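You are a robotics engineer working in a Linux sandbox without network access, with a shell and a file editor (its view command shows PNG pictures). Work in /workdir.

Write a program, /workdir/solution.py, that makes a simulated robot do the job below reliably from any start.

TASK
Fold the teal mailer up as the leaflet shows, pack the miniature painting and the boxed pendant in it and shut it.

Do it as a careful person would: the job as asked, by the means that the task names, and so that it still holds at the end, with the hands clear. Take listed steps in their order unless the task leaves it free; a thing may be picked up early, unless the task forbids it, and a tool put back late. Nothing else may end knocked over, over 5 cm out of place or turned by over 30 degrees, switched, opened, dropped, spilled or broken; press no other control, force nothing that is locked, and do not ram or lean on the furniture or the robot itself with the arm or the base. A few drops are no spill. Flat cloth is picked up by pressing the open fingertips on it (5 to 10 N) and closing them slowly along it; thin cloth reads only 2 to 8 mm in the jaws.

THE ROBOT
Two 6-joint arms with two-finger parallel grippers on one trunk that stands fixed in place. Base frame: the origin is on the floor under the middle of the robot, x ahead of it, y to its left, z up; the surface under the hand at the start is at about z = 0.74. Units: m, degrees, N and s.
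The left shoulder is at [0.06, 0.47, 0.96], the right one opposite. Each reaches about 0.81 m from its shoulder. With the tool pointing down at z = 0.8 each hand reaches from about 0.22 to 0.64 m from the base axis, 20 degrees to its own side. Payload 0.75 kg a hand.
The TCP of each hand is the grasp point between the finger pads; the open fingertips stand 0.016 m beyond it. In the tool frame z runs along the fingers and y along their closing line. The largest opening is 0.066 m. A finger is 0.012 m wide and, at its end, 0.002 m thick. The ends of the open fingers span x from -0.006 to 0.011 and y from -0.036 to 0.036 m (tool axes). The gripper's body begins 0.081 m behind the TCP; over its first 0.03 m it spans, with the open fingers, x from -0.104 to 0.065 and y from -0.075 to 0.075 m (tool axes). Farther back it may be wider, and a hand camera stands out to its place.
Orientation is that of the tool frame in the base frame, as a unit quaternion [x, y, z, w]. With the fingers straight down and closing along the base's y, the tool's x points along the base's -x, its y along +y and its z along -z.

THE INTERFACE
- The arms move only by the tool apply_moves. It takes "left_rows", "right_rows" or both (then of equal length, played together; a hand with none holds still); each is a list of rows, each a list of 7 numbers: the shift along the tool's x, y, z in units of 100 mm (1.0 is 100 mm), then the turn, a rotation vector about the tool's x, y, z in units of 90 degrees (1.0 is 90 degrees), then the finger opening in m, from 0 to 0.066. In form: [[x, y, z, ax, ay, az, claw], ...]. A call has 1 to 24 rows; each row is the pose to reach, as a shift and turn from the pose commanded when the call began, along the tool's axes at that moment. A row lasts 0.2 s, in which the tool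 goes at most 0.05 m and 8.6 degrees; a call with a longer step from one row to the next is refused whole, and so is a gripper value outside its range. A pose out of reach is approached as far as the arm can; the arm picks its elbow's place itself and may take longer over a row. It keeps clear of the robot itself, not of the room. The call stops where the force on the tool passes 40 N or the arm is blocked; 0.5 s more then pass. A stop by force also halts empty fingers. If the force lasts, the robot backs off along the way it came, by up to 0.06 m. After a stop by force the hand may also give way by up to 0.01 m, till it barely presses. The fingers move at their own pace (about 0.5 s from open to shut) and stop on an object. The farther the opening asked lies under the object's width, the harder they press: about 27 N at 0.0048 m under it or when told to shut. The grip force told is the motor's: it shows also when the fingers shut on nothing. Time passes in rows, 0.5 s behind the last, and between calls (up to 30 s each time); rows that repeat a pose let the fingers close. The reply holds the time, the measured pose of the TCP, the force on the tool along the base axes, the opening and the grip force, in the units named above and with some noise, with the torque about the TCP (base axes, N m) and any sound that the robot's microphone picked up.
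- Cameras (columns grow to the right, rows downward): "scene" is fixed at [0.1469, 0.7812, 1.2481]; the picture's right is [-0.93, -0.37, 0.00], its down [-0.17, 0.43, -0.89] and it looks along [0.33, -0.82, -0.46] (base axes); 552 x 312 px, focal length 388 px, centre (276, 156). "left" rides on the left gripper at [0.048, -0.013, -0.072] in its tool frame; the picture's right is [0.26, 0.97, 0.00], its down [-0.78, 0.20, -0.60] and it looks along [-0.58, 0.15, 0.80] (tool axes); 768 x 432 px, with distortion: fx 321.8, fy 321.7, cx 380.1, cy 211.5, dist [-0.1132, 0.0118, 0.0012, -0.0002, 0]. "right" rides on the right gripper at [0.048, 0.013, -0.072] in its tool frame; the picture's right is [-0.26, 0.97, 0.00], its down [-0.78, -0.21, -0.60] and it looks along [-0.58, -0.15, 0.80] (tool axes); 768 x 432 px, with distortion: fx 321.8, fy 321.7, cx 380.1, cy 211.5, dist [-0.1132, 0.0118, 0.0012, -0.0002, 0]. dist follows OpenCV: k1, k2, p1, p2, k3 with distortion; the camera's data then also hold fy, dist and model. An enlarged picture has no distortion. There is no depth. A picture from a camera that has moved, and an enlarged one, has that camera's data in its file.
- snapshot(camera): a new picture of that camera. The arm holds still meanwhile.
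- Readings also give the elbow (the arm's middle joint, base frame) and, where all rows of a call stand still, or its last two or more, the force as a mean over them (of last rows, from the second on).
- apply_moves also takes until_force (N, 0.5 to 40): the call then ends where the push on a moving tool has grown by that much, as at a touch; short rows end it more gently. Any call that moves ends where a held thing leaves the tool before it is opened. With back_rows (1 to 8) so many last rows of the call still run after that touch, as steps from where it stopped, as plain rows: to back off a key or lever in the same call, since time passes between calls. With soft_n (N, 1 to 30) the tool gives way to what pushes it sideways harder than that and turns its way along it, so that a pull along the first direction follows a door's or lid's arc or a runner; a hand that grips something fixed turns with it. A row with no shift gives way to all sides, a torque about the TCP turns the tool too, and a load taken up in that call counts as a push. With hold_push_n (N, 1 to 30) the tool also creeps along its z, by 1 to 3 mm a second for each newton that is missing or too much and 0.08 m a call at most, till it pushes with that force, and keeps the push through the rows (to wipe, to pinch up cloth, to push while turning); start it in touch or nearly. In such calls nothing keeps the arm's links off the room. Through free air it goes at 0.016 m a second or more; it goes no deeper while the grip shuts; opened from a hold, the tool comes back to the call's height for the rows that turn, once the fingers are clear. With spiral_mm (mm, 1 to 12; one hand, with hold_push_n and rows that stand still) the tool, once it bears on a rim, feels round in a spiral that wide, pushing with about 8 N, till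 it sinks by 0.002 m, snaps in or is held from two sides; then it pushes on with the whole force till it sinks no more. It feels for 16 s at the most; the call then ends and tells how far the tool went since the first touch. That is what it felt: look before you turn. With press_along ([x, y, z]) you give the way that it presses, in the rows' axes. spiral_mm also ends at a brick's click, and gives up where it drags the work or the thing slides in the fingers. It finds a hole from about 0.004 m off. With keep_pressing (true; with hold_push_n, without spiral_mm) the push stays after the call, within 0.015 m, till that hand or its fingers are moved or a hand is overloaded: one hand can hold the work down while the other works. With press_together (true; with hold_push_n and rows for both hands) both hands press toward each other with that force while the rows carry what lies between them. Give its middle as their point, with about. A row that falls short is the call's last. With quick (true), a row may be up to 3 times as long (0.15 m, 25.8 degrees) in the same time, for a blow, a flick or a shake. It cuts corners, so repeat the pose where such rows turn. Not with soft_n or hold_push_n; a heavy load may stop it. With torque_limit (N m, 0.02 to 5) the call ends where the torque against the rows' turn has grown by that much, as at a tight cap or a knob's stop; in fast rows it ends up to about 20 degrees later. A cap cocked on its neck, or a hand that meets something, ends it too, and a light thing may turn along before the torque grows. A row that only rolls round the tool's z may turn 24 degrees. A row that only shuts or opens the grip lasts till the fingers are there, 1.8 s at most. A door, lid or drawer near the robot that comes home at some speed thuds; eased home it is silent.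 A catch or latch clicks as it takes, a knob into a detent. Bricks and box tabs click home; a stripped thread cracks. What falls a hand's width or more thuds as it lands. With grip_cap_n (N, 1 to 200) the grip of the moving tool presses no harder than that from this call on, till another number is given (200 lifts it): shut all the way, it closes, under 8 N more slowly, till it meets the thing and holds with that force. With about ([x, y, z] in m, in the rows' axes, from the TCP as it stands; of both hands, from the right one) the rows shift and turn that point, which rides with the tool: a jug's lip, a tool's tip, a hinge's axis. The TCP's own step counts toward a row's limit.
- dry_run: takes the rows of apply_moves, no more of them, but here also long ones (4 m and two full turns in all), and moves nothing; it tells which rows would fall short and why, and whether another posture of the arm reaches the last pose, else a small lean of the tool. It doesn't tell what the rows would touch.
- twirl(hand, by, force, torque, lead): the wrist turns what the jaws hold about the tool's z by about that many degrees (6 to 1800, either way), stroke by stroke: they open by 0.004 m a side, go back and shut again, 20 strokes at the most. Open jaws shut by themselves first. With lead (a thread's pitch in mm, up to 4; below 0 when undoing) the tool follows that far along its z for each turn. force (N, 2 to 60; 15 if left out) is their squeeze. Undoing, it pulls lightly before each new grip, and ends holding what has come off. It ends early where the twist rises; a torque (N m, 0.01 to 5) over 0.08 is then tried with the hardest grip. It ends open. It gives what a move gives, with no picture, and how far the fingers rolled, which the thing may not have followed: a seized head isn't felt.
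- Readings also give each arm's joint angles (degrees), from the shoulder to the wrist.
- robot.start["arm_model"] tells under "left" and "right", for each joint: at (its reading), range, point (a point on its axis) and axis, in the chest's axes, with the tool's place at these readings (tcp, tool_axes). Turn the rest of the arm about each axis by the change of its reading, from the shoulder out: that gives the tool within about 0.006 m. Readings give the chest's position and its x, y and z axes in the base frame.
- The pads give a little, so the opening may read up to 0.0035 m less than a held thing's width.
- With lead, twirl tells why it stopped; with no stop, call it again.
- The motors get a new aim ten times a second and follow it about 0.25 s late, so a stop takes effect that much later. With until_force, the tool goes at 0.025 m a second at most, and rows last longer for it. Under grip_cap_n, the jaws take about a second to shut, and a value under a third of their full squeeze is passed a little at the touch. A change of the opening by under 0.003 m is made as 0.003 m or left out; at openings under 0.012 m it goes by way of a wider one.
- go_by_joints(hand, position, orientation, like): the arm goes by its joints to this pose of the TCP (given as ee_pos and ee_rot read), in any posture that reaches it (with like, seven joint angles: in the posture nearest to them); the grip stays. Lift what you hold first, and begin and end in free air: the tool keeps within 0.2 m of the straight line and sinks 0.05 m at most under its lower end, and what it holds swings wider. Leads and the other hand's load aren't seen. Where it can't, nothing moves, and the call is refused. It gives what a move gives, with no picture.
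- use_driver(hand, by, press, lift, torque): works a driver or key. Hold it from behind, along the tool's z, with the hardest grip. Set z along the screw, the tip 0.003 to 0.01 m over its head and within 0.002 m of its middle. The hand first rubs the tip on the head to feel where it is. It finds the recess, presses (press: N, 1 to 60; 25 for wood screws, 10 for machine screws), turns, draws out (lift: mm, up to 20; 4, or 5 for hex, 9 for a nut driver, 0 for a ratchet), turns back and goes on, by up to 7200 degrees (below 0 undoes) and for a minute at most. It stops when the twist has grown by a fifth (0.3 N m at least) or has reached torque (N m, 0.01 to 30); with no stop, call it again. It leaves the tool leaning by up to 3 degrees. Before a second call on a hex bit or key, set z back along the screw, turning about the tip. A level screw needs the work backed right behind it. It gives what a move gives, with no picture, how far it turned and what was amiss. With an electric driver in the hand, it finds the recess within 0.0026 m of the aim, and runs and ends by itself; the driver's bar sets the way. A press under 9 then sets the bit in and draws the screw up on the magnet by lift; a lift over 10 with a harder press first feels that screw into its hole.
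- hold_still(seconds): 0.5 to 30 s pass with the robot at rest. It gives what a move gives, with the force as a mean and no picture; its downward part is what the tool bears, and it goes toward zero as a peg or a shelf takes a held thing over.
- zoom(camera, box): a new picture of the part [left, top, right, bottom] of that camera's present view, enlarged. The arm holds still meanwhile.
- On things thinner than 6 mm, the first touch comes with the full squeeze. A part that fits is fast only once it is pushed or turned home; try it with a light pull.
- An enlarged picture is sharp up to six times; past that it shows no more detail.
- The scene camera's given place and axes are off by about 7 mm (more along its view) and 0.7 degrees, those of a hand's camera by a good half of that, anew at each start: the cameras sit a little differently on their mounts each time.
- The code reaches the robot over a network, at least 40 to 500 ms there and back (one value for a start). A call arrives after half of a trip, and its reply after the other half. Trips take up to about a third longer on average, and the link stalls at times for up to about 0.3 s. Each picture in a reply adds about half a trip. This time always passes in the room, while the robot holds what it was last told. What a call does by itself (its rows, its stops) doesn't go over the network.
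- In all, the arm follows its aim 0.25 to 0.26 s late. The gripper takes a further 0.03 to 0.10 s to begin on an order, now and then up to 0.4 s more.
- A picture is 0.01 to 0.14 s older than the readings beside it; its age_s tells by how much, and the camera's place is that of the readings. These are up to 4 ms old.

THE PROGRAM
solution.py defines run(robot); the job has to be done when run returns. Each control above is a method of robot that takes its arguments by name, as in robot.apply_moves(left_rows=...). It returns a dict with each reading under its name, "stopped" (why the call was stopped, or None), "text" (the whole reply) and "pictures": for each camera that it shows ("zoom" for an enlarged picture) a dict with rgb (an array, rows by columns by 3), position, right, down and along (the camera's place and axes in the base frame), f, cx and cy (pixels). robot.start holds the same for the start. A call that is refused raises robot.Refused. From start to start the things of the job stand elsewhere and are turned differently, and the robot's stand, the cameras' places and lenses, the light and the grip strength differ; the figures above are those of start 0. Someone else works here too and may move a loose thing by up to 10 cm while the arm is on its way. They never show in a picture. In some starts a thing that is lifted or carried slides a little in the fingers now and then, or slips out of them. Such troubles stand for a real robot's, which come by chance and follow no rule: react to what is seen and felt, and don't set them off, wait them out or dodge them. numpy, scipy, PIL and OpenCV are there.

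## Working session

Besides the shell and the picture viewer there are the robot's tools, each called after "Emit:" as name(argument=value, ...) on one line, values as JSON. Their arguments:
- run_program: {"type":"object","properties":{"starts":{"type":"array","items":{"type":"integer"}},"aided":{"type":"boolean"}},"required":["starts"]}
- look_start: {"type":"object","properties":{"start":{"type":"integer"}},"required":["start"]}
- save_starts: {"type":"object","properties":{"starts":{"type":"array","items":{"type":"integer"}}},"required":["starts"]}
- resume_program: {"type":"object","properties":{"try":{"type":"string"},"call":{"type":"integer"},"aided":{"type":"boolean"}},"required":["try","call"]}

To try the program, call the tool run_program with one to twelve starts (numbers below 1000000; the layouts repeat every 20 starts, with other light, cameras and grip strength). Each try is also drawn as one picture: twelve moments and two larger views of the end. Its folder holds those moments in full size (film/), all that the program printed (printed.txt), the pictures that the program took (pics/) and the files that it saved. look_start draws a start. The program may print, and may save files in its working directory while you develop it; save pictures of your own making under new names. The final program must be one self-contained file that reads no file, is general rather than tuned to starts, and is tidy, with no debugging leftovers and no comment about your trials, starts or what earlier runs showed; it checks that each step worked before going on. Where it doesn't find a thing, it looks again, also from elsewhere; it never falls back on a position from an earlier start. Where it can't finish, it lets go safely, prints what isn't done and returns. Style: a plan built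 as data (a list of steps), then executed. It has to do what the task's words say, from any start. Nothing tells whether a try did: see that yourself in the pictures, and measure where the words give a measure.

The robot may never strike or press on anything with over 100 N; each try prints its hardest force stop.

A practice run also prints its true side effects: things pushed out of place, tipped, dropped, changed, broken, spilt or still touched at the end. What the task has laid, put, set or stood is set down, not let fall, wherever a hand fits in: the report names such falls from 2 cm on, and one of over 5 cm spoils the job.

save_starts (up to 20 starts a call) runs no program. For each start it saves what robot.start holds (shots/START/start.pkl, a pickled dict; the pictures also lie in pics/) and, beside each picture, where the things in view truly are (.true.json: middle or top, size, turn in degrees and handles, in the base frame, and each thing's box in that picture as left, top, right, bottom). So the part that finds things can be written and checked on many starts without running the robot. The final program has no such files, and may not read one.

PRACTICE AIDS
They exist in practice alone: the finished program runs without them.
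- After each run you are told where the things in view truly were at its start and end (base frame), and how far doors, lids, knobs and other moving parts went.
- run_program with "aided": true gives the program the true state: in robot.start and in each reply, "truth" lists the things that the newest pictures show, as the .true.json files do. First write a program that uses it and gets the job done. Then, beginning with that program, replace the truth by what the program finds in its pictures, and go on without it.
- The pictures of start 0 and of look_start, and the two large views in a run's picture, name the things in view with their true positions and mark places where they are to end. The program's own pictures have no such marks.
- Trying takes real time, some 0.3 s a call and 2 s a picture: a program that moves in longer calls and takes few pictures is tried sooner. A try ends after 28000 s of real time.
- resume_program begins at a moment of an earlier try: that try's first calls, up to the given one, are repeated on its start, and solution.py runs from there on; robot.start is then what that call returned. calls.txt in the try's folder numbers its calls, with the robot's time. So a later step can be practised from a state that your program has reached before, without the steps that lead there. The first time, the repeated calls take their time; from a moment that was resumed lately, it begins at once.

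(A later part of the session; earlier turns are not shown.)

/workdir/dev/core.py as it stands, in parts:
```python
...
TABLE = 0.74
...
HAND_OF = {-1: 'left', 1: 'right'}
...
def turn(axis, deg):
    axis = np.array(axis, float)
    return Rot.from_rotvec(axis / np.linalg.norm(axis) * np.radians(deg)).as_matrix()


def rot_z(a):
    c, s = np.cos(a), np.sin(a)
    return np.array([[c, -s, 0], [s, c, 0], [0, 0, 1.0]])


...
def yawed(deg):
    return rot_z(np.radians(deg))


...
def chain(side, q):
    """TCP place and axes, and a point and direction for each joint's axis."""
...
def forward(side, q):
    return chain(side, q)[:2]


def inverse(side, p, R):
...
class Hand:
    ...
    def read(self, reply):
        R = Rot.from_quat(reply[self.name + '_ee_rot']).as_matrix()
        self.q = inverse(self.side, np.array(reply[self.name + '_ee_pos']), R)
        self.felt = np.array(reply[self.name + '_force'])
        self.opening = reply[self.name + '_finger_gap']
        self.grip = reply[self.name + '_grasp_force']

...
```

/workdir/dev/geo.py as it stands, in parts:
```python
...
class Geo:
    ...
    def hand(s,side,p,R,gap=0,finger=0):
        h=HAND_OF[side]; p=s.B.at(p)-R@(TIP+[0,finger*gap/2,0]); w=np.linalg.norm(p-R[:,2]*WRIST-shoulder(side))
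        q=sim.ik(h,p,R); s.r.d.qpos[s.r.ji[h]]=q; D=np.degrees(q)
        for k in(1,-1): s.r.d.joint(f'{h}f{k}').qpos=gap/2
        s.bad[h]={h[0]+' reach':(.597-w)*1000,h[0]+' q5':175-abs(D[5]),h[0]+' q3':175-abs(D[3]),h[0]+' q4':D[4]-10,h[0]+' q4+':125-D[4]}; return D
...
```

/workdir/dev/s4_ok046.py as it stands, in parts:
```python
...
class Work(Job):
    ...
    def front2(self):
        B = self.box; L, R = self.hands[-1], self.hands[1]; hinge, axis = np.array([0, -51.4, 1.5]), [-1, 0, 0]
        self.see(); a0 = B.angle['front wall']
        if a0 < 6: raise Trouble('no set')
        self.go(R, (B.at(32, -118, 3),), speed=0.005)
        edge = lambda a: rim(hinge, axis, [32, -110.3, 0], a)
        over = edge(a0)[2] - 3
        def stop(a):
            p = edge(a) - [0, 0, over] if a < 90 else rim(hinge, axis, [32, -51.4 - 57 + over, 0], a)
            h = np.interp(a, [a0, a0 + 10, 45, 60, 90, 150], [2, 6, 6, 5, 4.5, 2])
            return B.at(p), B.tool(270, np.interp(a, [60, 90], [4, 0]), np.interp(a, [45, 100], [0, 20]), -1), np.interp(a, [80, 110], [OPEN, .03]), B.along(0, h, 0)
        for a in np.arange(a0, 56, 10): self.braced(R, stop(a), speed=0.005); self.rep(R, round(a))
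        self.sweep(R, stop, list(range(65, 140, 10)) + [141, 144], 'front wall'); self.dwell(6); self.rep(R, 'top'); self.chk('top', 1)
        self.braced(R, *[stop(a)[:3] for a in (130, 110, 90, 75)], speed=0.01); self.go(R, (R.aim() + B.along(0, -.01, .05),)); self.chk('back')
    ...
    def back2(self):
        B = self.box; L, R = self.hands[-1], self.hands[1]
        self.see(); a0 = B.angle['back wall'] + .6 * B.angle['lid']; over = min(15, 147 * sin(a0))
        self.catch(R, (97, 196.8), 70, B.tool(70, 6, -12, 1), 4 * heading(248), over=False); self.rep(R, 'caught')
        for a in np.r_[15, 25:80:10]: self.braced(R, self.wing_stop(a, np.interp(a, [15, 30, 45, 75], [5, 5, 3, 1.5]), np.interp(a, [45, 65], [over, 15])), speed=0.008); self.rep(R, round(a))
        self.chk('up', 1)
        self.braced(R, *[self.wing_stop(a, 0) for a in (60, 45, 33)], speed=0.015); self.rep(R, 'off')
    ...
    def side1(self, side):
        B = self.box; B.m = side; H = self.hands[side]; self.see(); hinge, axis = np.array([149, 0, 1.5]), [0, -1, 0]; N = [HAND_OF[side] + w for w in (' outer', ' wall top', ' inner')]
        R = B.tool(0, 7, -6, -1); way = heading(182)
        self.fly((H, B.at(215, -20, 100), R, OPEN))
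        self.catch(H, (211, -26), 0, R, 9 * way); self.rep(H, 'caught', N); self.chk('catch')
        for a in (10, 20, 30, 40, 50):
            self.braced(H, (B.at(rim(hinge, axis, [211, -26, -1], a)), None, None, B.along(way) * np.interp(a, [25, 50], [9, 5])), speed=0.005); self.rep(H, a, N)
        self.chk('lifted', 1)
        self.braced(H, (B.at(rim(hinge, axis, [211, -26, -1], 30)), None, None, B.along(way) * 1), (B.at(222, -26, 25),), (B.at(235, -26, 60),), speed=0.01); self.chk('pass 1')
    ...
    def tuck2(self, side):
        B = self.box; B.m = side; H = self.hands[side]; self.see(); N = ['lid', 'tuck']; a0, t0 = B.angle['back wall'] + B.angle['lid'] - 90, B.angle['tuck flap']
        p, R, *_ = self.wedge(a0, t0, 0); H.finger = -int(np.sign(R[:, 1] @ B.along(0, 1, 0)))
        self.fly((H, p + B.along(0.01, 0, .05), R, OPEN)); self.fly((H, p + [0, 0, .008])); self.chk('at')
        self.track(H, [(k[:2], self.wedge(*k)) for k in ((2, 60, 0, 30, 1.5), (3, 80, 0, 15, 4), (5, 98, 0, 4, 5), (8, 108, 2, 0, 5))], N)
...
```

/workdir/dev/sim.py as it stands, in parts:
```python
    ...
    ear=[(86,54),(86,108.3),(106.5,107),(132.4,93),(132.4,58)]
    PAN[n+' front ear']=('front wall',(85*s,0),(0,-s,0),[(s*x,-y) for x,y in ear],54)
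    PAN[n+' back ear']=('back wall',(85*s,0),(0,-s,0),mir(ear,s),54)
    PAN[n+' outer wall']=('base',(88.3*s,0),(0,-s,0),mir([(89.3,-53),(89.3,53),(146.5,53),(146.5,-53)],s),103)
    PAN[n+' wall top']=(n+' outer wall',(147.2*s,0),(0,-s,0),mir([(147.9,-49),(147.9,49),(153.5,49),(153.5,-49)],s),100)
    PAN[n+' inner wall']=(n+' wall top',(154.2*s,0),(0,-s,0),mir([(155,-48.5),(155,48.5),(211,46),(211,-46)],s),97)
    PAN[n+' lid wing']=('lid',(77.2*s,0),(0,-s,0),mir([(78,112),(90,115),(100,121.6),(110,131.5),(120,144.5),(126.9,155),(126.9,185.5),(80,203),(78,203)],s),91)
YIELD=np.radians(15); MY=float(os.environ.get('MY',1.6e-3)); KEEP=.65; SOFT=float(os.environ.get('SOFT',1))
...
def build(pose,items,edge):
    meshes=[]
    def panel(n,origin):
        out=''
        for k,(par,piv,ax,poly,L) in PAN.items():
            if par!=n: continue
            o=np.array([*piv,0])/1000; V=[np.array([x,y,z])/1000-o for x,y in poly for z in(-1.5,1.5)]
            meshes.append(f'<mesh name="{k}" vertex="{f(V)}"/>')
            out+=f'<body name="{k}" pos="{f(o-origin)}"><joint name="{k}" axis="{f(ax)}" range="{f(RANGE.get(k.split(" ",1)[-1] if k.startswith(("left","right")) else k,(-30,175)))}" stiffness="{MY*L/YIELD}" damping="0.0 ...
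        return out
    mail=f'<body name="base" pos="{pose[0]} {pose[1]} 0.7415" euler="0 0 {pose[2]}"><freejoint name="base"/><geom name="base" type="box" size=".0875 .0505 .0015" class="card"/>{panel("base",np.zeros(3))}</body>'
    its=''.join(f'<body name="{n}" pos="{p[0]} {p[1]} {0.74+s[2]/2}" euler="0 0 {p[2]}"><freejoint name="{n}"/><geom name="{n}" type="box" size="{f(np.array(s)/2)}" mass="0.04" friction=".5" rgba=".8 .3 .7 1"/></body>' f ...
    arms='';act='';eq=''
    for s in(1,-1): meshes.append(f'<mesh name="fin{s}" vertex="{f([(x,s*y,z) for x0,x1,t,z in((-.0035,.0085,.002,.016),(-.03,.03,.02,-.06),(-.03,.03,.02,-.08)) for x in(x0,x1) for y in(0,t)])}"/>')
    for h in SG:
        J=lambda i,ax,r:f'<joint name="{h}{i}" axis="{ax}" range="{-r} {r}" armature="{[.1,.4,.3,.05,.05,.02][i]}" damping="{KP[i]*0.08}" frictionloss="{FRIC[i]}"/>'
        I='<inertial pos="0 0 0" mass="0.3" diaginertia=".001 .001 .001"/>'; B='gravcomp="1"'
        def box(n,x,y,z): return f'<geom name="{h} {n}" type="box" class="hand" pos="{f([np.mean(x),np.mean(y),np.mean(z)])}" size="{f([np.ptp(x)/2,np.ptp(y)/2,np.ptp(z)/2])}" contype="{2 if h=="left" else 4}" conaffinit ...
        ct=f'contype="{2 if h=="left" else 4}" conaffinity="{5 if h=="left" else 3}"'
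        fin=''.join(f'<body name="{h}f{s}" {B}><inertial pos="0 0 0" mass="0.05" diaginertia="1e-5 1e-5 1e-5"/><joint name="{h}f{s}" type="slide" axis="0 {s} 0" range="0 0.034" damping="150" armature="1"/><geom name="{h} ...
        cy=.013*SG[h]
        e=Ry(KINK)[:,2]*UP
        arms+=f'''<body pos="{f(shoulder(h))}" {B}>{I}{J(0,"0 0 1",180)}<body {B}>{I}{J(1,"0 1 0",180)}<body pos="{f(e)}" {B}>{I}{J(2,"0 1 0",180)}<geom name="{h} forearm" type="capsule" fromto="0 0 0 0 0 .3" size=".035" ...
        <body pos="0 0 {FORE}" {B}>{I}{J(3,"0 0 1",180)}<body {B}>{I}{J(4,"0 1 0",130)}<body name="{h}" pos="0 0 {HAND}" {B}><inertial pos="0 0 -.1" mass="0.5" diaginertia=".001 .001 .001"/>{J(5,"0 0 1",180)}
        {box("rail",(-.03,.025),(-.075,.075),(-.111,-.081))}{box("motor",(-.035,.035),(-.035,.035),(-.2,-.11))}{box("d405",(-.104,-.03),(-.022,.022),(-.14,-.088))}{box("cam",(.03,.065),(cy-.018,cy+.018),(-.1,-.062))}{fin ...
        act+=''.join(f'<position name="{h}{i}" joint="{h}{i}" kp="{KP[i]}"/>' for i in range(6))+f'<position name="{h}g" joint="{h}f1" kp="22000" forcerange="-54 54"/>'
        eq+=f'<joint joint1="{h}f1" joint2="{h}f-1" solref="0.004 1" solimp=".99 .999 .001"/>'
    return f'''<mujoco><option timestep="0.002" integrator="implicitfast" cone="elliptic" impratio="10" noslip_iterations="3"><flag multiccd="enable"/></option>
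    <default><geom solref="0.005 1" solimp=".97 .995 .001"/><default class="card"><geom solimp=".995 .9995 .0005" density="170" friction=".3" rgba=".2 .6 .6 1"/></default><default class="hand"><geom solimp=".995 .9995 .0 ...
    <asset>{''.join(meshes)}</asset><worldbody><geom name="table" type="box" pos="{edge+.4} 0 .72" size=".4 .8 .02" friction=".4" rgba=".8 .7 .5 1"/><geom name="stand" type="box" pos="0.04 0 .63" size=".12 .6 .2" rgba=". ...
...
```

View /workdir/tmp/m.png

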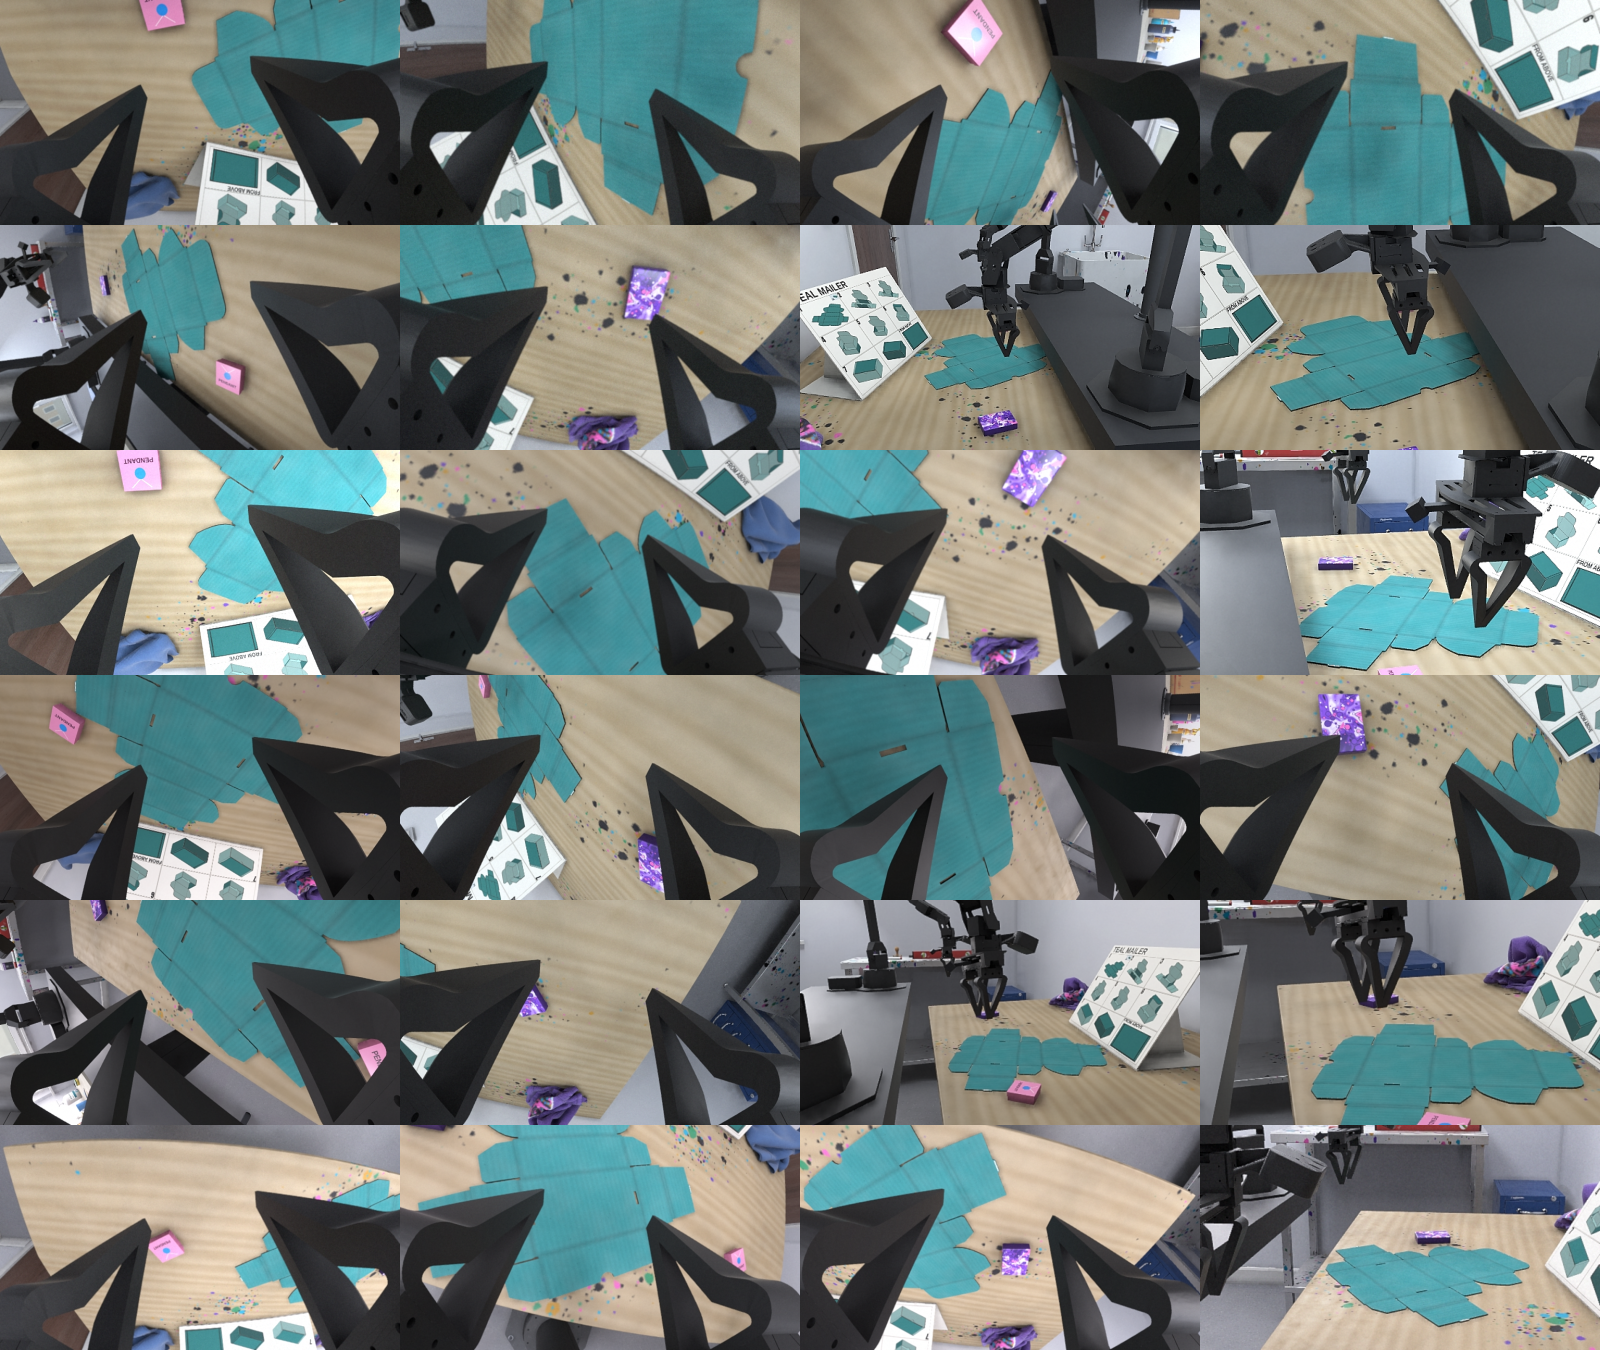

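```bash
cd /workdir; cat > dev/see.py <<'E'


def rectangle(x0, x1, y0, y1):
    return [(x0, y0), (x1, y0), (x1, y1), (x0, y1)]


def mailer_parts():
    """name: (parent, a point of the hinge, its axis, outline), in mm on the flat blank; x to its right, y to its lid."""
    tuck = [(72.4, 209.1), (72.4, 238), (70, 251), (63, 259), (52, 263)]
    parts = {'base': (None, None, None, rectangle(-89.1, 89.1, -52.2, 52.4)),
             'front wall': ('base', (0, -51.4), (-1, 0), rectangle(-85.8, 85.8, -110.4, -50.6)),
             'back wall': ('base', (0, 51.6), (1, 0), rectangle(-85.8, 85.8, 50.8, 111.2)),
             'lid': ('back wall', (0, 110.4), (1, 0), rectangle(-78, 78, 109.6, 210.7)),
             'tuck flap': ('lid', (0, 209.9), (1, 0), tuck + [(-x, y) for x, y in tuck[::-1]])}
    ear = [(84.2, 54.5), (132.4, 58), (132.4, 93), (106.5, 107), (84.2, 108.5)]
    for side, word in HAND_OF.items():
        for name, parent, x, outline in (
                ('front ear', 'front wall', 85, [(x, -y) for x, y in ear]),
                ('back ear', 'back wall', 85, ear),
                ('outer wall', 'base', 88.3, rectangle(87.5, 148, -53, 53)),
                ('wall top', f'{word} outer wall', 147.2, rectangle(146.4, 155, -49, 49)),
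                ('inner wall', f'{word} wall top', 154.2, [(153.4, -48.7), (211.1, -46), (211.1, 46), (153.4, 48.7)]),
                ('lid wing', 'lid', 77.2, [(76.4, 112), (90, 115), (100, 121.6), (110, 131.5), (120, 144.5),
                                           (126.9, 155), (126.9, 185.5), (76.4, 204.3)])):
            parts[f'{word} {name}'] = (parent, (side * x, 0), (0, -side), [(side * x, y) for x, y in outline])
    return parts


def teal(r, g, b):
    return (g - r > 0.1 * (g + r) + 10) & (b < 1.3 * g) & (g < 1.4 * b), g - r


def purple(r, g, b):
    return (b - g > 0.08 * (b + g) + 5) & (r > 0.95 * g) & (b > 1.08 * r), b - g


def pink(r, g, b):
    return (b - g > 0.02 * (b + g) + 3) & (r > 1.12 * g) & (r >= b), b - g


def disc(size):
    return cv2.getStructuringElement(cv2.MORPH_ELLIPSE, (size, size))


def unit(v):
    return v / np.maximum(np.linalg.norm(v, axis=-1, keepdims=True), 1e-12)


def sample(image, uv, outside=0):
    flat = np.clip(uv.reshape(-1, 2), -9, 9999).astype(np.float32)
    out = [cv2.remap(image, part[None], None, cv2.INTER_LINEAR, borderValue=outside)[0]
           for part in np.split(flat, range(30000, len(flat), 30000)) if len(part)]
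    return np.concatenate(out or [np.zeros(0)]).reshape(uv.shape[:-1])


class View:
    """A picture and where it was taken from. Its camera's trim: six joint offsets, the mount's shift and turn."""

    def __init__(self, picture, trim, hand=None):
        self.picture, self.trim, self.side = picture, trim, hand.side if hand else 0
        self.q = hand.q if hand else None
        self.f = picture['f']
        self.slip = np.zeros(6)     # this picture's own shift and turn, beyond the trim
        self.rgb = cv2.GaussianBlur(np.asarray(picture['rgb'], np.float32), (0, 0), 0.7).transpose(2, 0, 1)
        r, g, b = self.rgb
        grey = (abs(r - g) < 0.06 * (r + g) + 7) & (abs(g - b) < 0.08 * (g + b) + 7) & (g < 125)
        self.machine = cv2.dilate(cv2.morphologyEx(grey.astype(np.uint8), cv2.MORPH_OPEN, disc(9)), disc(5)) > 0
        self.maps = {}
        self.settle()

    def settle(self):
        """Work out the camera's place and axes, and how they change with its trim and slip."""
        place = np.array(self.picture['position'], float)
        axes = Rot.from_matrix(np.array([self.picture[k] for k in ('right', 'down', 'along')]).T).as_matrix()
        R, self.motion = np.eye(3), np.zeros((6, 12))
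        if self.side:
            (p0, R0), (p, R, points, joints) = forward(self.side, self.q), chain(self.side, self.q + self.trim[:6])
            place, axes = p + R @ R0.T @ (place - p0), R @ R0.T @ axes
            self.motion[:, :6] = np.c_[np.cross(joints, place - points), joints].T
        self.motion[:3, 6:9] = self.motion[3:, 9:] = R
        self.place = place + R @ self.trim[6:9] + self.slip[:3]
        self.axes = (Rot.from_rotvec(self.slip[3:]) * Rot.from_rotvec(R @ self.trim[9:])).as_matrix() @ axes

    def pixels(self, points):
        x, y, z = np.moveaxis((points - self.place) @ self.axes, -1, 0)
        x, y = x / np.maximum(z, 1e-3), y / np.maximum(z, 1e-3)
        k1, k2, p1, p2, k3 = self.picture.get('dist', np.zeros(5))
        r2 = np.minimum(x * x + y * y, 4)
        k = 1 + r2 * (k1 + r2 * (k2 + r2 * k3))
        x, y = x * k + 2 * p1 * x * y + p2 * (r2 + 2 * x * x), y * k + p1 * (r2 + 2 * y * y) + 2 * p2 * x * y
        return np.stack([self.f * x + self.picture['cx'] - 0.5,
                         self.picture.get('fy', self.f) * y + self.picture['cy'] - 0.5], -1)

    def shows(self, colour):
        """Per pixel: 1 in this colour, -1 not, 0 where something may hide it; and the colour's slopes."""
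        if colour not in self.maps:
            mask, level = colour(*self.rgb)
            hidden = self.machine
            if colour is not teal:
                mask = cv2.morphologyEx(mask.astype(np.uint8), cv2.MORPH_CLOSE, disc(9)) > 0
            self.maps[colour] = (np.where(mask, 1, np.where(hidden, 0, -1)).astype(np.float32),
                                 *(cv2.Sobel(level, cv2.CV_32F, *d) / 8 for d in ((1, 0), (0, 1))))
        return self.maps[colour]


class Thing:
    """Convex plates hinged to one another, standing on the table. State: x, y, yaw and each hinge's angle."""

    def __init__(self, name, colour, thickness, parts, cut=False):
        self.name, self.colour, self.parts, self.names = name, colour, parts, list(parts)
        self.thickness, self.floor = thickness / 1000, TABLE
        self.state = np.zeros(2 + len(parts))
        outlines = [cv2.convexHull(np.float32(part[3]))[:, 0].astype(float) / 1000 for part in parts.values()]

        def inside(p, outline):
            return cv2.pointPolygonTest(np.float32(outline * 1000), tuple(p * 1000), False) > 0

        self.moves = np.eye(len(parts), dtype=bool)     # [part, hinge]: whether that hinge carries that part
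        self.planes, rims, face = [], [], []
        for i, (outline, (parent, *_)) in enumerate(zip(outlines, parts.values())):
            if parent:
                self.moves[i] |= self.moves[self.names.index(parent)]
            planes = [(0, 0, 1, self.thickness, 1), (0, 0, -1, 0, 1)]
            for a, b in zip(outline, np.roll(outline, -1, 0)):
                d, n = unit(b - a), max(1, round(np.linalg.norm(b - a) / (0.005 if cut else 0.002)))
                crease = any(inside((a + b) / 2, other) for other in outlines if other is not outline)
                planes.append((d[1], -d[0], 0, d[1] * a[0] - d[0] * a[1], crease or not cut))
                rims += [(i, *(a + (b - a) * (k + 0.5) / n), z, *d, 0) for k in range(n) for z in (0, self.thickness)]
            self.planes.append(np.array(planes, float))
            step = 0.016 if cut else 0.008
            grid = np.mgrid[-0.3:0.3:step, -0.3:0.3:step].reshape(2, -1).T + step / 2
            grid = grid[(grid @ self.planes[i][2:, :2].T < self.planes[i][2:, 3]).all(1)]
            face += [(i, *p, z) for p in grid for z in ((self.thickness,) if cut else (0, self.thickness))]
        self.rims, self.face = np.array(rims), np.array(face)

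    @property
    def centre(self):
        return np.array([*self.state[:2], self.floor])

    @property
    def yaw(self):
        return np.degrees(self.state[2])

    def __getitem__(self, name):
        return np.degrees(self.state[2 + self.names.index(name)])

    def __setitem__(self, name, deg):
        self.state[2 + self.names.index(name)] = np.radians(deg)

    def frames(self):
        """Each part's axes and origin, and a point and the direction of its hinge (of the first: the upright)."""
        R, t, point, axis = [rot_z(self.state[2])], [self.centre], [self.centre], [np.array([0, 0, 1.0])]
        for (parent, pivot, way, _), angle in zip(list(self.parts.values())[1:], self.state[3:]):
            k, pivot, way = self.names.index(parent), np.array([*np.divide(pivot, 1000), self.thickness / 2]), np.array([*way, 0.0])
            point.append(t[k] + R[k] @ pivot)
            axis.append(R[k] @ way)
            R.append(R[k] @ cv2.Rodrigues(way * angle)[0])
            t.append(point[-1] - R[-1] @ pivot)
        return tuple(map(np.array, (R, t, point, axis)))

    def placed(self, rows, frames=None):
        R, t, *_ = frames or self.frames()
        part = rows[:, 0].astype(int)
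        return np.einsum('nij,nj->ni', R[part], rows[:, 1:4]) + t[part]

    def cast(self, origin, rays, frames):
        """How far each ray goes till it meets the thing, and whether it meets its colour there."""
        far, coloured = np.full(len(rays), np.inf), np.zeros(len(rays), bool)
        for planes, R, t in zip(self.planes, *frames[:2]):
            normals = planes[:, :3] @ R.T
            toward = normals @ rays.T
            reach = (planes[:, 3] - 5e-5 - normals @ (origin - t))[:, None] / (toward + 1e-12)
            entries = np.where(toward < 0, reach, -np.inf)
            entry = entries.max(0)
            hit = (entry > 0) & (entry < far) & (entry < np.where(toward < 0, np.inf, reach).min(0))
            far[hit], coloured[hit] = entry[hit], planes[entries[:, hit].argmax(0), 4] > 0
        return far, coloured

    def match(self, view, radius, only=None):
        """For the colour's borders that this view should show: their parts, how many pixels off each is found
        (nan: not found), how that changes with the state and with the camera, and how uncertain it is."""
        frames, (shown, slope_u, slope_v) = self.frames(), view.shows(self.colour)
        rims = self.rims if only is None else self.rims[only[self.rims[:, 0].astype(int)]]
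        points = self.placed(rims, frames)
        keep = sample(abs(shown), view.pixels(points)) > (0.5 if radius < 8 else -1)
        rims, points = rims[keep], points[keep]
        part, rays = rims[:, 0].astype(int), unit(points - view.place)
        far = np.linalg.norm(points - view.place, axis=1)
        out = unit(np.cross(rays, np.einsum('nij,nj->ni', frames[0][part], rims[:, 4:])))
        probes = rays + out * np.array([0, -2.5, -0.8, 0.8, 2.5])[:, None, None] / view.f
        met, coloured = (a.reshape(5, -1) for a in self.cast(view.place, probes.reshape(-1, 3), frames))
        keep = ((met[0] > far - 0.001) & (coloured[1] == coloured[2]) & (coloured[2] != coloured[3])
                & (coloured[3] == coloured[4]) & (far > 0.03))
        part, points, far, out = part[keep], points[keep], far[keep], (out * np.where(coloured[1], 1, -1)[:, None])[keep]

        uv = view.pixels(points)
        way = view.pixels(points + out * far[:, None] / view.f) - uv
        steps = np.arange(-radius - 3, radius + 4)
        line = uv[:, None] + way[:, None] * steps[:, None]
        seen, gu, gv = (sample(image, line) for image in (shown, slope_u, slope_v))
        fall = -(gu * way[:, :1] + gv * way[:, 1:])
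        before, peak, after = fall[:, 2:-4], fall[:, 3:-3], fall[:, 4:-2]
        found = ((peak >= before) & (peak > after) & (peak > 3) & (seen[:, 1:-5] > 0) & (seen[:, 5:-1] < -0.3)
                 & (peak > 0.75 * np.hypot(gu, gv)[:, 3:-3] * np.linalg.norm(way, axis=1)[:, None]))
        offsets = steps[3:-3] + 0.5 * (before - after) / np.minimum(before - 2 * peak + after, -1e-6)
        nearest = np.where(found, abs(offsets), np.inf).argmin(1)
        offset = np.where(found.any(1), offsets[np.arange(len(uv)), nearest], np.nan)
        keep = found.any(1) | (abs(seen[:, radius:radius + 7]).min(1) > 0.01) & (abs(seen[:, radius:radius + 7]).mean(1) > 0.7)

        pull = out * view.f / far[:, None]
        by_turns = np.einsum('ni,nki->nk', pull, np.cross(frames[3], points[:, None] - frames[2])) * self.moves[part]
        by_camera = -np.c_[pull, np.cross(points - view.place, pull)]
        return [a[keep] for a in (part, offset, np.c_[pull[:, :2], by_turns], by_camera, np.hypot(0.5, 0.0005 * view.f / far))]

    def evidence(self, views, only=None, radius=3):
        """How many border points are found where they should be, and how many are looked for."""
        matches = [self.match(view, radius, only) for view in views]
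        return sum((abs(m[1]) < radius - 2 + 1.5 * m[4]).sum() for m in matches), sum(len(m[1]) for m in matches)

    def search(self, views, reach, step, swing, stride):
        """Move to the place within reach (m) and swing (degrees) that covers most of the colour; tell how well."""
        points = self.placed(self.face) - self.centre
        shifts = np.mgrid[-reach:reach + 1e-6:step, -reach:reach + 1e-6:step, 0:1].reshape(3, -1).T
        turns = np.arange(-swing, swing + 1e-6, stride)
        scores = np.array([sum(sample(view.shows(self.colour)[0],
                                      view.pixels(self.centre + shifts[:, None] + points @ yawed(a).T)).mean(1)
                               for view in views) for a in turns])
        scores -= 0.004 * ((shifts ** 2).sum(1) / reach ** 2 + (turns[:, None] / max(swing, 1)) ** 2)
        a, k = np.unravel_index(scores.argmax(), scores.shape)
        self.state[:3] += [*shifts[k, :2], np.radians(turns[a])]
        return scores.max()

    def scan(self, views, name, low, high):
        """Set one hinge to the angle that the pictures bear out best."""
        only, scores, angles = np.array(self.names) == name, [], np.arange(low, high + 1, 3)
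        for angle in angles:
            self[name] = angle
            good, tried = self.evidence(views, only, 5)
            scores.append(good - 0.4 * tried)
        self[name] = angles[np.argmax(np.convolve(scores, [0.5, 1, 0.5], 'same'))]

    def fit(self, views, spread, radii, slip=(0.0007, 0.2), trims=()):
        """Fit the state (known to within spread) and these camera trims to the borders; tell the state's spread."""
        n = len(self.state)
        blocks = [self.state, *(trim for trim, _ in trims), *(view.slip for view in views)]
        means = np.r_[self.state, np.zeros(12 * len(trims) + 6 * len(views))]
        prior = np.r_[spread, *(s for _, s in trims), np.tile(np.repeat([slip[0], np.radians(slip[1])], 3), len(views))] ** -2.0
        for radius in radii:
            rows = []
            for i, view in enumerate(views):
                _, offset, by_state, by_camera, noise = self.match(view, radius)
                J = np.zeros((len(offset), len(means)))
                J[:, :n] = by_state
                for k, (trim, _) in enumerate(trims):
                    if trim is view.trim:
                        J[:, n + 12 * k:n + 12 * k + 12] = by_camera @ view.motion
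                J[:, len(means) - 6 * len(views) + 6 * i:][:, :6] = by_camera
                rows.append(np.c_[offset, noise, J][np.isfinite(offset)])
            rows = np.concatenate(rows)
            offset, noise, J, change = rows[:, 0], rows[:, 1], rows[:, 2:], np.zeros(len(means))
            for tolerance in (radius, radius / 2, radius / 4, radius / 6, radius / 6):
                weight = 1 / (1 + ((offset - J @ change) / np.maximum(tolerance, noise)) ** 2) ** 2 / (2 * noise) ** 2
                information = J.T @ (J * weight[:, None]) + np.diag(prior)
                change = np.linalg.solve(information, J.T @ (weight * offset) + prior * (means - np.concatenate(blocks)))
            for block, part in zip(blocks, np.split(change, np.cumsum([len(b) for b in blocks]))):
                block += part
            for view in views:
                view.settle()
        return np.sqrt(np.diag(np.linalg.inv(information))[:n])
E
cat > dev/vt.py <<'E'
import sys,pickle,time,cv2,glob,types
exec(open('/workdir/dev/core.py').read()); exec(open('/workdir/dev/see.py').read())
np.set_printoptions(suppress=True,precision=2,linewidth=200)
def H(side,q): return types.SimpleNamespace(side=side,q=q) if side else None
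def overlay(T,v,radius=3,size=None):
    im=np.array(v.picture['rgb']).copy(); im[v.machine]=im[v.machine]//2+np.uint8([0,0,50])
    part,off,Js,Jc,noise=T.match(v,radius)
    # recover points from the jacobian
    fr=T.frames(); P=T.placed(T.rims,fr); rays=unit(P-v.place); far=np.linalg.norm(P-v.place,axis=1); met,_=T.cast(v.place,rays,fr)
    pull=-Jc[:,:3]; mom=-Jc[:,3:]; d=np.cross(pull,mom)/(pull**2).sum(1)[:,None]
    for u in v.pixels(P[met>far-.001]): cv2.circle(im,tuple(np.clip(u,-99,9999).round().astype(int)),0,(255,255,255),-1)
    for u,o,n in zip(v.pixels(v.place+d),off,noise): cv2.circle(im,tuple(np.clip(u,-99,9999).round().astype(int)),1,(255,255,0) if abs(o)<1+1.5*n else (255,0,0),-1)
    return cv2.resize(im,size,interpolation=cv2.INTER_AREA) if size else im
def sheet(ims,cols,w=640,f='/workdir/tmp/m.png'):
    ims=[cv2.resize(i,(w,w*9//16),interpolation=cv2.INTER_AREA) for i in ims]; ims+=[ims[0]*0]*(-len(ims)%cols)
    cv2.imwrite(f,np.vstack([np.hstack(ims[i:i+cols]) for i in range(0,len(ims),cols)])[:,:,::-1])
E
cat > tmp/t1.py <<'E'
exec(open('/workdir/dev/vt.py').read())
ARM=np.r_[np.radians([2,1,1,3,2,2]),[.003]*3,[.007]*3]; FIX=np.r_[[1e-3]*6,[.008]*3,[.012]*3]
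OUT={}
for s in map(int,sys.argv[1:]):
    D=pickle.load(open(f'runs/047_start{s}/cal.pkl','rb')); st=D['start']; t0=time.process_time()
    trim={k:np.zeros(12) for k in(-1,0,1)}; M=Thing('mailer',teal,3,mailer_parts(),True); tr=D['views'][0]['truth']['teal mailer']; true=np.r_[tr['centre'][:2],np.radians(tr['yaw'])]
    err=lambda: ((M.state[:3]-true)*[1000,1000,57.3]).round(1)
    V0=[View(st['pictures']['scene'],trim[0])]+[View(st['pictures'][n],trim[k],H(k,inverse(k,np.array(st[n+'_ee_pos']),Rot.from_quat(st[n+'_ee_rot']).as_matrix()))) for k,n in HAND_OF.items()]
    M.state[:3]=.4,0,-np.pi/2; sc=M.search(V0,.24,.03,180,12); sc=M.search(V0[:1],.04,.008,12,3); print(s,'search',round(sc,2),err(),round(time.process_time()-t0,1))
    flat=np.r_[.02,.02,.1,[1e-3]*16]
    M.fit(V0[:1],flat,(10,5,3)); print('  scene',err(),M.evidence(V0[:1]))
    V=[View(d['pic'],trim[d['side']],H(d['side'],d.get('q'))) for d in D['views']]
    for v in V:
        keep=M.state.copy(); M.search([v],.056,.008,12,3); R=rot_z(keep[2]-M.state[2]); c=M.centre; M.state[:]=keep
        v.slip[:]=np.r_[M.centre+R@(v.place-c)-v.place,0,0,keep[2]-np.arctan2(*(R.T@rot_z(keep[2]))[[1,0],0])]; v.settle()
        M.fit([v],np.full(19,1e-4),(30,20,12,6,3),slip=(.03,4))
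    print('  ',[f'{a}/{b}' for a,b in(M.evidence([v]) for v in V)],round(time.process_time()-t0,1))
    G=[v for v in V if (lambda a,b:a>40 and a>.7*b)(*M.evidence([v]))]
    TR=[(trim[-1],ARM),(trim[1],ARM),(trim[0],FIX)]
    M.fit(G,flat,(4,4),slip=(.005,1),trims=TR); M.fit(G,flat,(4,3),slip=(.0005,.15),trims=TR)
    for v in V:
        if v not in G: v.slip[:]=0; v.settle()
    sp=M.fit(V,flat,(8,4,3),slip=(.0005,.15),trims=TR)
    print('  ',[f'{a}/{b}' for a,b in(M.evidence([v]) for v in V)],round(time.process_time()-t0,1)); print('  final',err(),sp[:3]*[1000,1000,57.3])
    for k in(-1,1,0): print('    ',np.degrees(trim[k][:6]),trim[k][6:9]*1000,np.degrees(trim[k][9:]))
    S=np.array([v.slip for v in V]); print('   slip rms',np.sqrt((S**2).mean(0))*([1000]*3+[57.3]*3))
    OUT[s]=dict(trim=trim,state=M.state,slips=S)
sheet([overlay(M,v) for v in V[:10]+V[12:]],3); pickle.dump(OUT,open('tmp/cal.pkl','wb'))
E
python3 tmp/t1.py 2 4 9 10 13 17
```

```text
2 search 0.93 [-9.  1.  2.] 0.8
  scene [-1.1 -1.8 -0.1] (np.int64(270), 279)
   ['184/233', '145/149', '165/197', '167/170', '194/240', '146/153', '128/166', '135/139', '227/264', '232/239', '25/38', '23/23', '231/239', '205/213'] 2.2
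   ['184/233', '144/149', '165/198', '166/170', '195/244', '147/155', '131/167', '136/140', '227/262', '232/239', '25/36', '22/23', '232/240', '205/212'] 3.4
  final [-0.  -0.7  0.1] [0.89 0.91 0.11]
     [ 0.78 -0.32  0.37 -2.1   0.24 -2.83] [ 0.65 -1.85 -2.5 ] [-0.02 -0.45 -0.09]
     [ 0.   -0.06  0.14 -0.22 -0.15 -1.23] [-3.35  0.55 -2.17] [ 0.13  0.26 -0.07]
     [0. 0. 0. 0. 0. 0.] [-5.18 -0.24 -1.63] [-0.18 -0.36  0.31]
   slip rms [0.11 0.1  0.08 0.05 0.04 0.04]
4 search 0.93 [ 7.  4. -3.] 0.5
  scene [12.8  5.2 -0.9] (np.int64(314), 326)
   ['184/238', '170/216', '191/228', '189/220', '173/229', '239/260', '169/221', '168/194', '230/285', '305/315', '25/39', '34/34', '285/296', '285/317'] 1.8
   ['184/239', '173/217', '193/229', '190/220', '170/227', '239/261', '168/221', '168/195', '227/282', '304/313', '24/40', '34/34', '286/296', '285/317'] 3.1
  final [ 6.3 -0.2 -0.3] [0.88 0.86 0.1 ]
     [ 1.46 -0.32  0.15 -3.63 -1.23 -1.67] [  1.89  -0.55 -10.89] [-0.45 -0.02 -0.06]
     [-1.44  0.04 -0.11  3.48 -1.17 -1.83] [-5.99  2.71  1.86] [ 0.28  0.25 -0.14]
     [0. 0. 0. 0. 0. 0.] [-0.93 -6.17 -2.94] [ 0.13 -0.63  0.44]
   slip rms [0.18 0.13 0.15 0.06 0.06 0.07]
9 search 0.95 [ 5.  9. -1.] 0.4
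  scene [ 1.3  4.4 -0.2] (np.int64(332), 371)
   ['185/202', '184/227', '179/196', '178/216', '181/202', '94/129', '173/188', '170/225', '242/269', '150/177', '17/17', '156/172', '330/369', '318/382'] 1.6
   ['183/199', '187/228', '179/195', '180/217', '181/202', '93/130', '174/189', '167/226', '243/270', '149/178', '18/18', '155/172', '330/372', '318/381'] 2.9
  final [ 1.3 -8.9 -0.7] [0.89 0.91 0.1 ]
     [-0.91  0.19 -0.35 -0.61 -3.25  1.85] [-1.83  2.66  1.68] [ 0.52 -0.16  0.04]
     [ 1.96  0.53 -0.4  -8.85  1.39  0.  ] [-0.97  0.28  1.93] [ 0.04 -0.02 -0.01]
     [0. 0. 0. 0. 0. 0.] [-5.33 -9.04 -4.84] [ 0.25  0.56 -0.54]
   slip rms [0.13 0.18 0.12 0.08 0.05 0.06]
10 search 0.92 [ 14. -16.   1.] 0.5
  scene [ 14.1 -11.9   0.7] (np.int64(238), 248)
   ['166/199', '191/232', '135/159', '158/192', '254/293', '169/212', '189/220', '173/207', '246/269', '225/244', '53/64', '53/72', '240/251', '258/290'] 1.6
   ['168/200', '190/233', '134/158', '160/192', '253/292', '171/212', '189/220', '174/208', '245/269', '226/244', '53/64', '52/71', '241/252', '257/290'] 2.8
  final [7.1 0.8 0.4] [0.84 0.79 0.1 ]
     [-0.09  0.01 -0.09  0.32 -1.96 -2.07] [-0.79 -2.14  2.83] [ 0.5  -0.03 -0.05]
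     [ 0.53  0.18 -0.09 -1.04 -2.6  -0.87] [ 2.55 -1.45 -4.48] [-0.25 -0.01 -0.  ]
     [0. 0. 0. 0. 0. 0.] [-0.5   9.19 -3.73] [-0.15  0.19 -0.36]
   slip rms [0.07 0.11 0.12 0.06 0.03 0.04]
13 search 0.99 [ 3. 34. -1.] 0.4
  scene [2.  5.8 0. ] (np.int64(252), 259)
   ['170/210', '177/219', '213/235', '161/191', '155/191', '156/210', '166/193', '172/204', '226/241', '198/241', '30/30', '4/34', '208/213', '224/232'] 1.4
   ['170/209', '176/220', '212/235', '161/192', '155/192', '159/213', '166/192', '171/205', '225/240', '198/241', '31/31', '23/37', '208/213', '224/232'] 2.7
  final [ 2.5 -1.9 -0.2] [0.84 0.83 0.1 ]
     [-0.09  0.17 -0.51 -1.09 -0.92  0.68] [-5.46 -1.53  2.62] [-0.04 -0.01  0.07]
     [ 0.4   0.19 -0.17 -2.19 -0.04  3.04] [-3.76 -2.86  6.67] [-0.3  -0.05  0.15]
     [0. 0. 0. 0. 0. 0.] [-1.52 -4.69 -2.5 ] [-0.57  0.29 -0.17]
   slip rms [0.07 0.07 0.06 0.03 0.03 0.02]
17 search 0.62 [  7. -50.   0.] 0.4
  scene [5.3 6.4 0.3] (np.int64(302), 317)
   ['264/305', '179/187', '191/220', '249/259', '89/117', '122/130', '185/233', '218/223', '148/178', '191/205', '243/289', '5/16', '305/318', '298/306'] 1.4
   ['262/304', '178/184', '192/221', '250/260', '90/117', '121/128', '184/233', '220/225', '148/178', '192/204', '243/288', '7/7', '305/318', '298/306'] 2.7
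  final [ 4.9 -1.2  0.1] [0.98 1.03 0.11]
     [-0.52  0.08 -0.16  0.95 -1.52  1.6 ] [ 1.89 -0.07 -0.35] [-0.08 -0.69  0.06]
     [-0.48 -0.02 -0.4   0.96  0.53 -3.92] [ 1.62 -0.63  0.29] [ 0.04  0.46 -0.14]
     [0. 0. 0. 0. 0. 0.] [ -2.08 -10.56   2.56] [ 1.25  0.14 -0.14]
   slip rms [0.11 0.1  0.11 0.06 0.05 0.04]
```

```bash
cd /workdir; cat > tmp/t2.py <<'E'
exec(open('/workdir/dev/vt.py').read()); np.set_printoptions(precision=4)
for s in range(20):
    st=pickle.load(open(f'shots/{s}/start.pkl','rb')); o=[]
    for k,n in HAND_OF.items():
        q=np.degrees(inverse(k,np.array(st[n+'_ee_pos']),Rot.from_quat(st[n+'_ee_rot']).as_matrix())); j=np.array(st[n+'_joint angles'])
        m=st['arm_model'][n]; o.append((np.array((m['joints'] if 'joints' in m else m)[0]['point']),(q-[k*j[0],j[1],j[3],k*j[4],j[5],k*j[6]]).round(1)))
    if s<6 or s in(9,10,17): print(s,st['chest position'],np.array(st['chest axes']).ravel()[[1,2,5]],o[0][0],o[1][0],o[0][1],o[1][1],st['pictures']['scene']['position'])
E
python3 tmp/t2.py
```

```text
Traceback (most recent call last):
  File "/workdir/tmp/t2.py", line 6, in <module>
    m=st['arm_model'][n]; o.append((np.array((m['joints'] if 'joints' in m else m)[0]['point']),(q-[k*j[0],j[1],j[3],k*j[4],j[5],k*j[6]]).round(1)))
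                                             ~~~~~~~~~~~~~~~~~~~~~~~~~~~~~~~~~~~~~^^^
KeyError: 0
```

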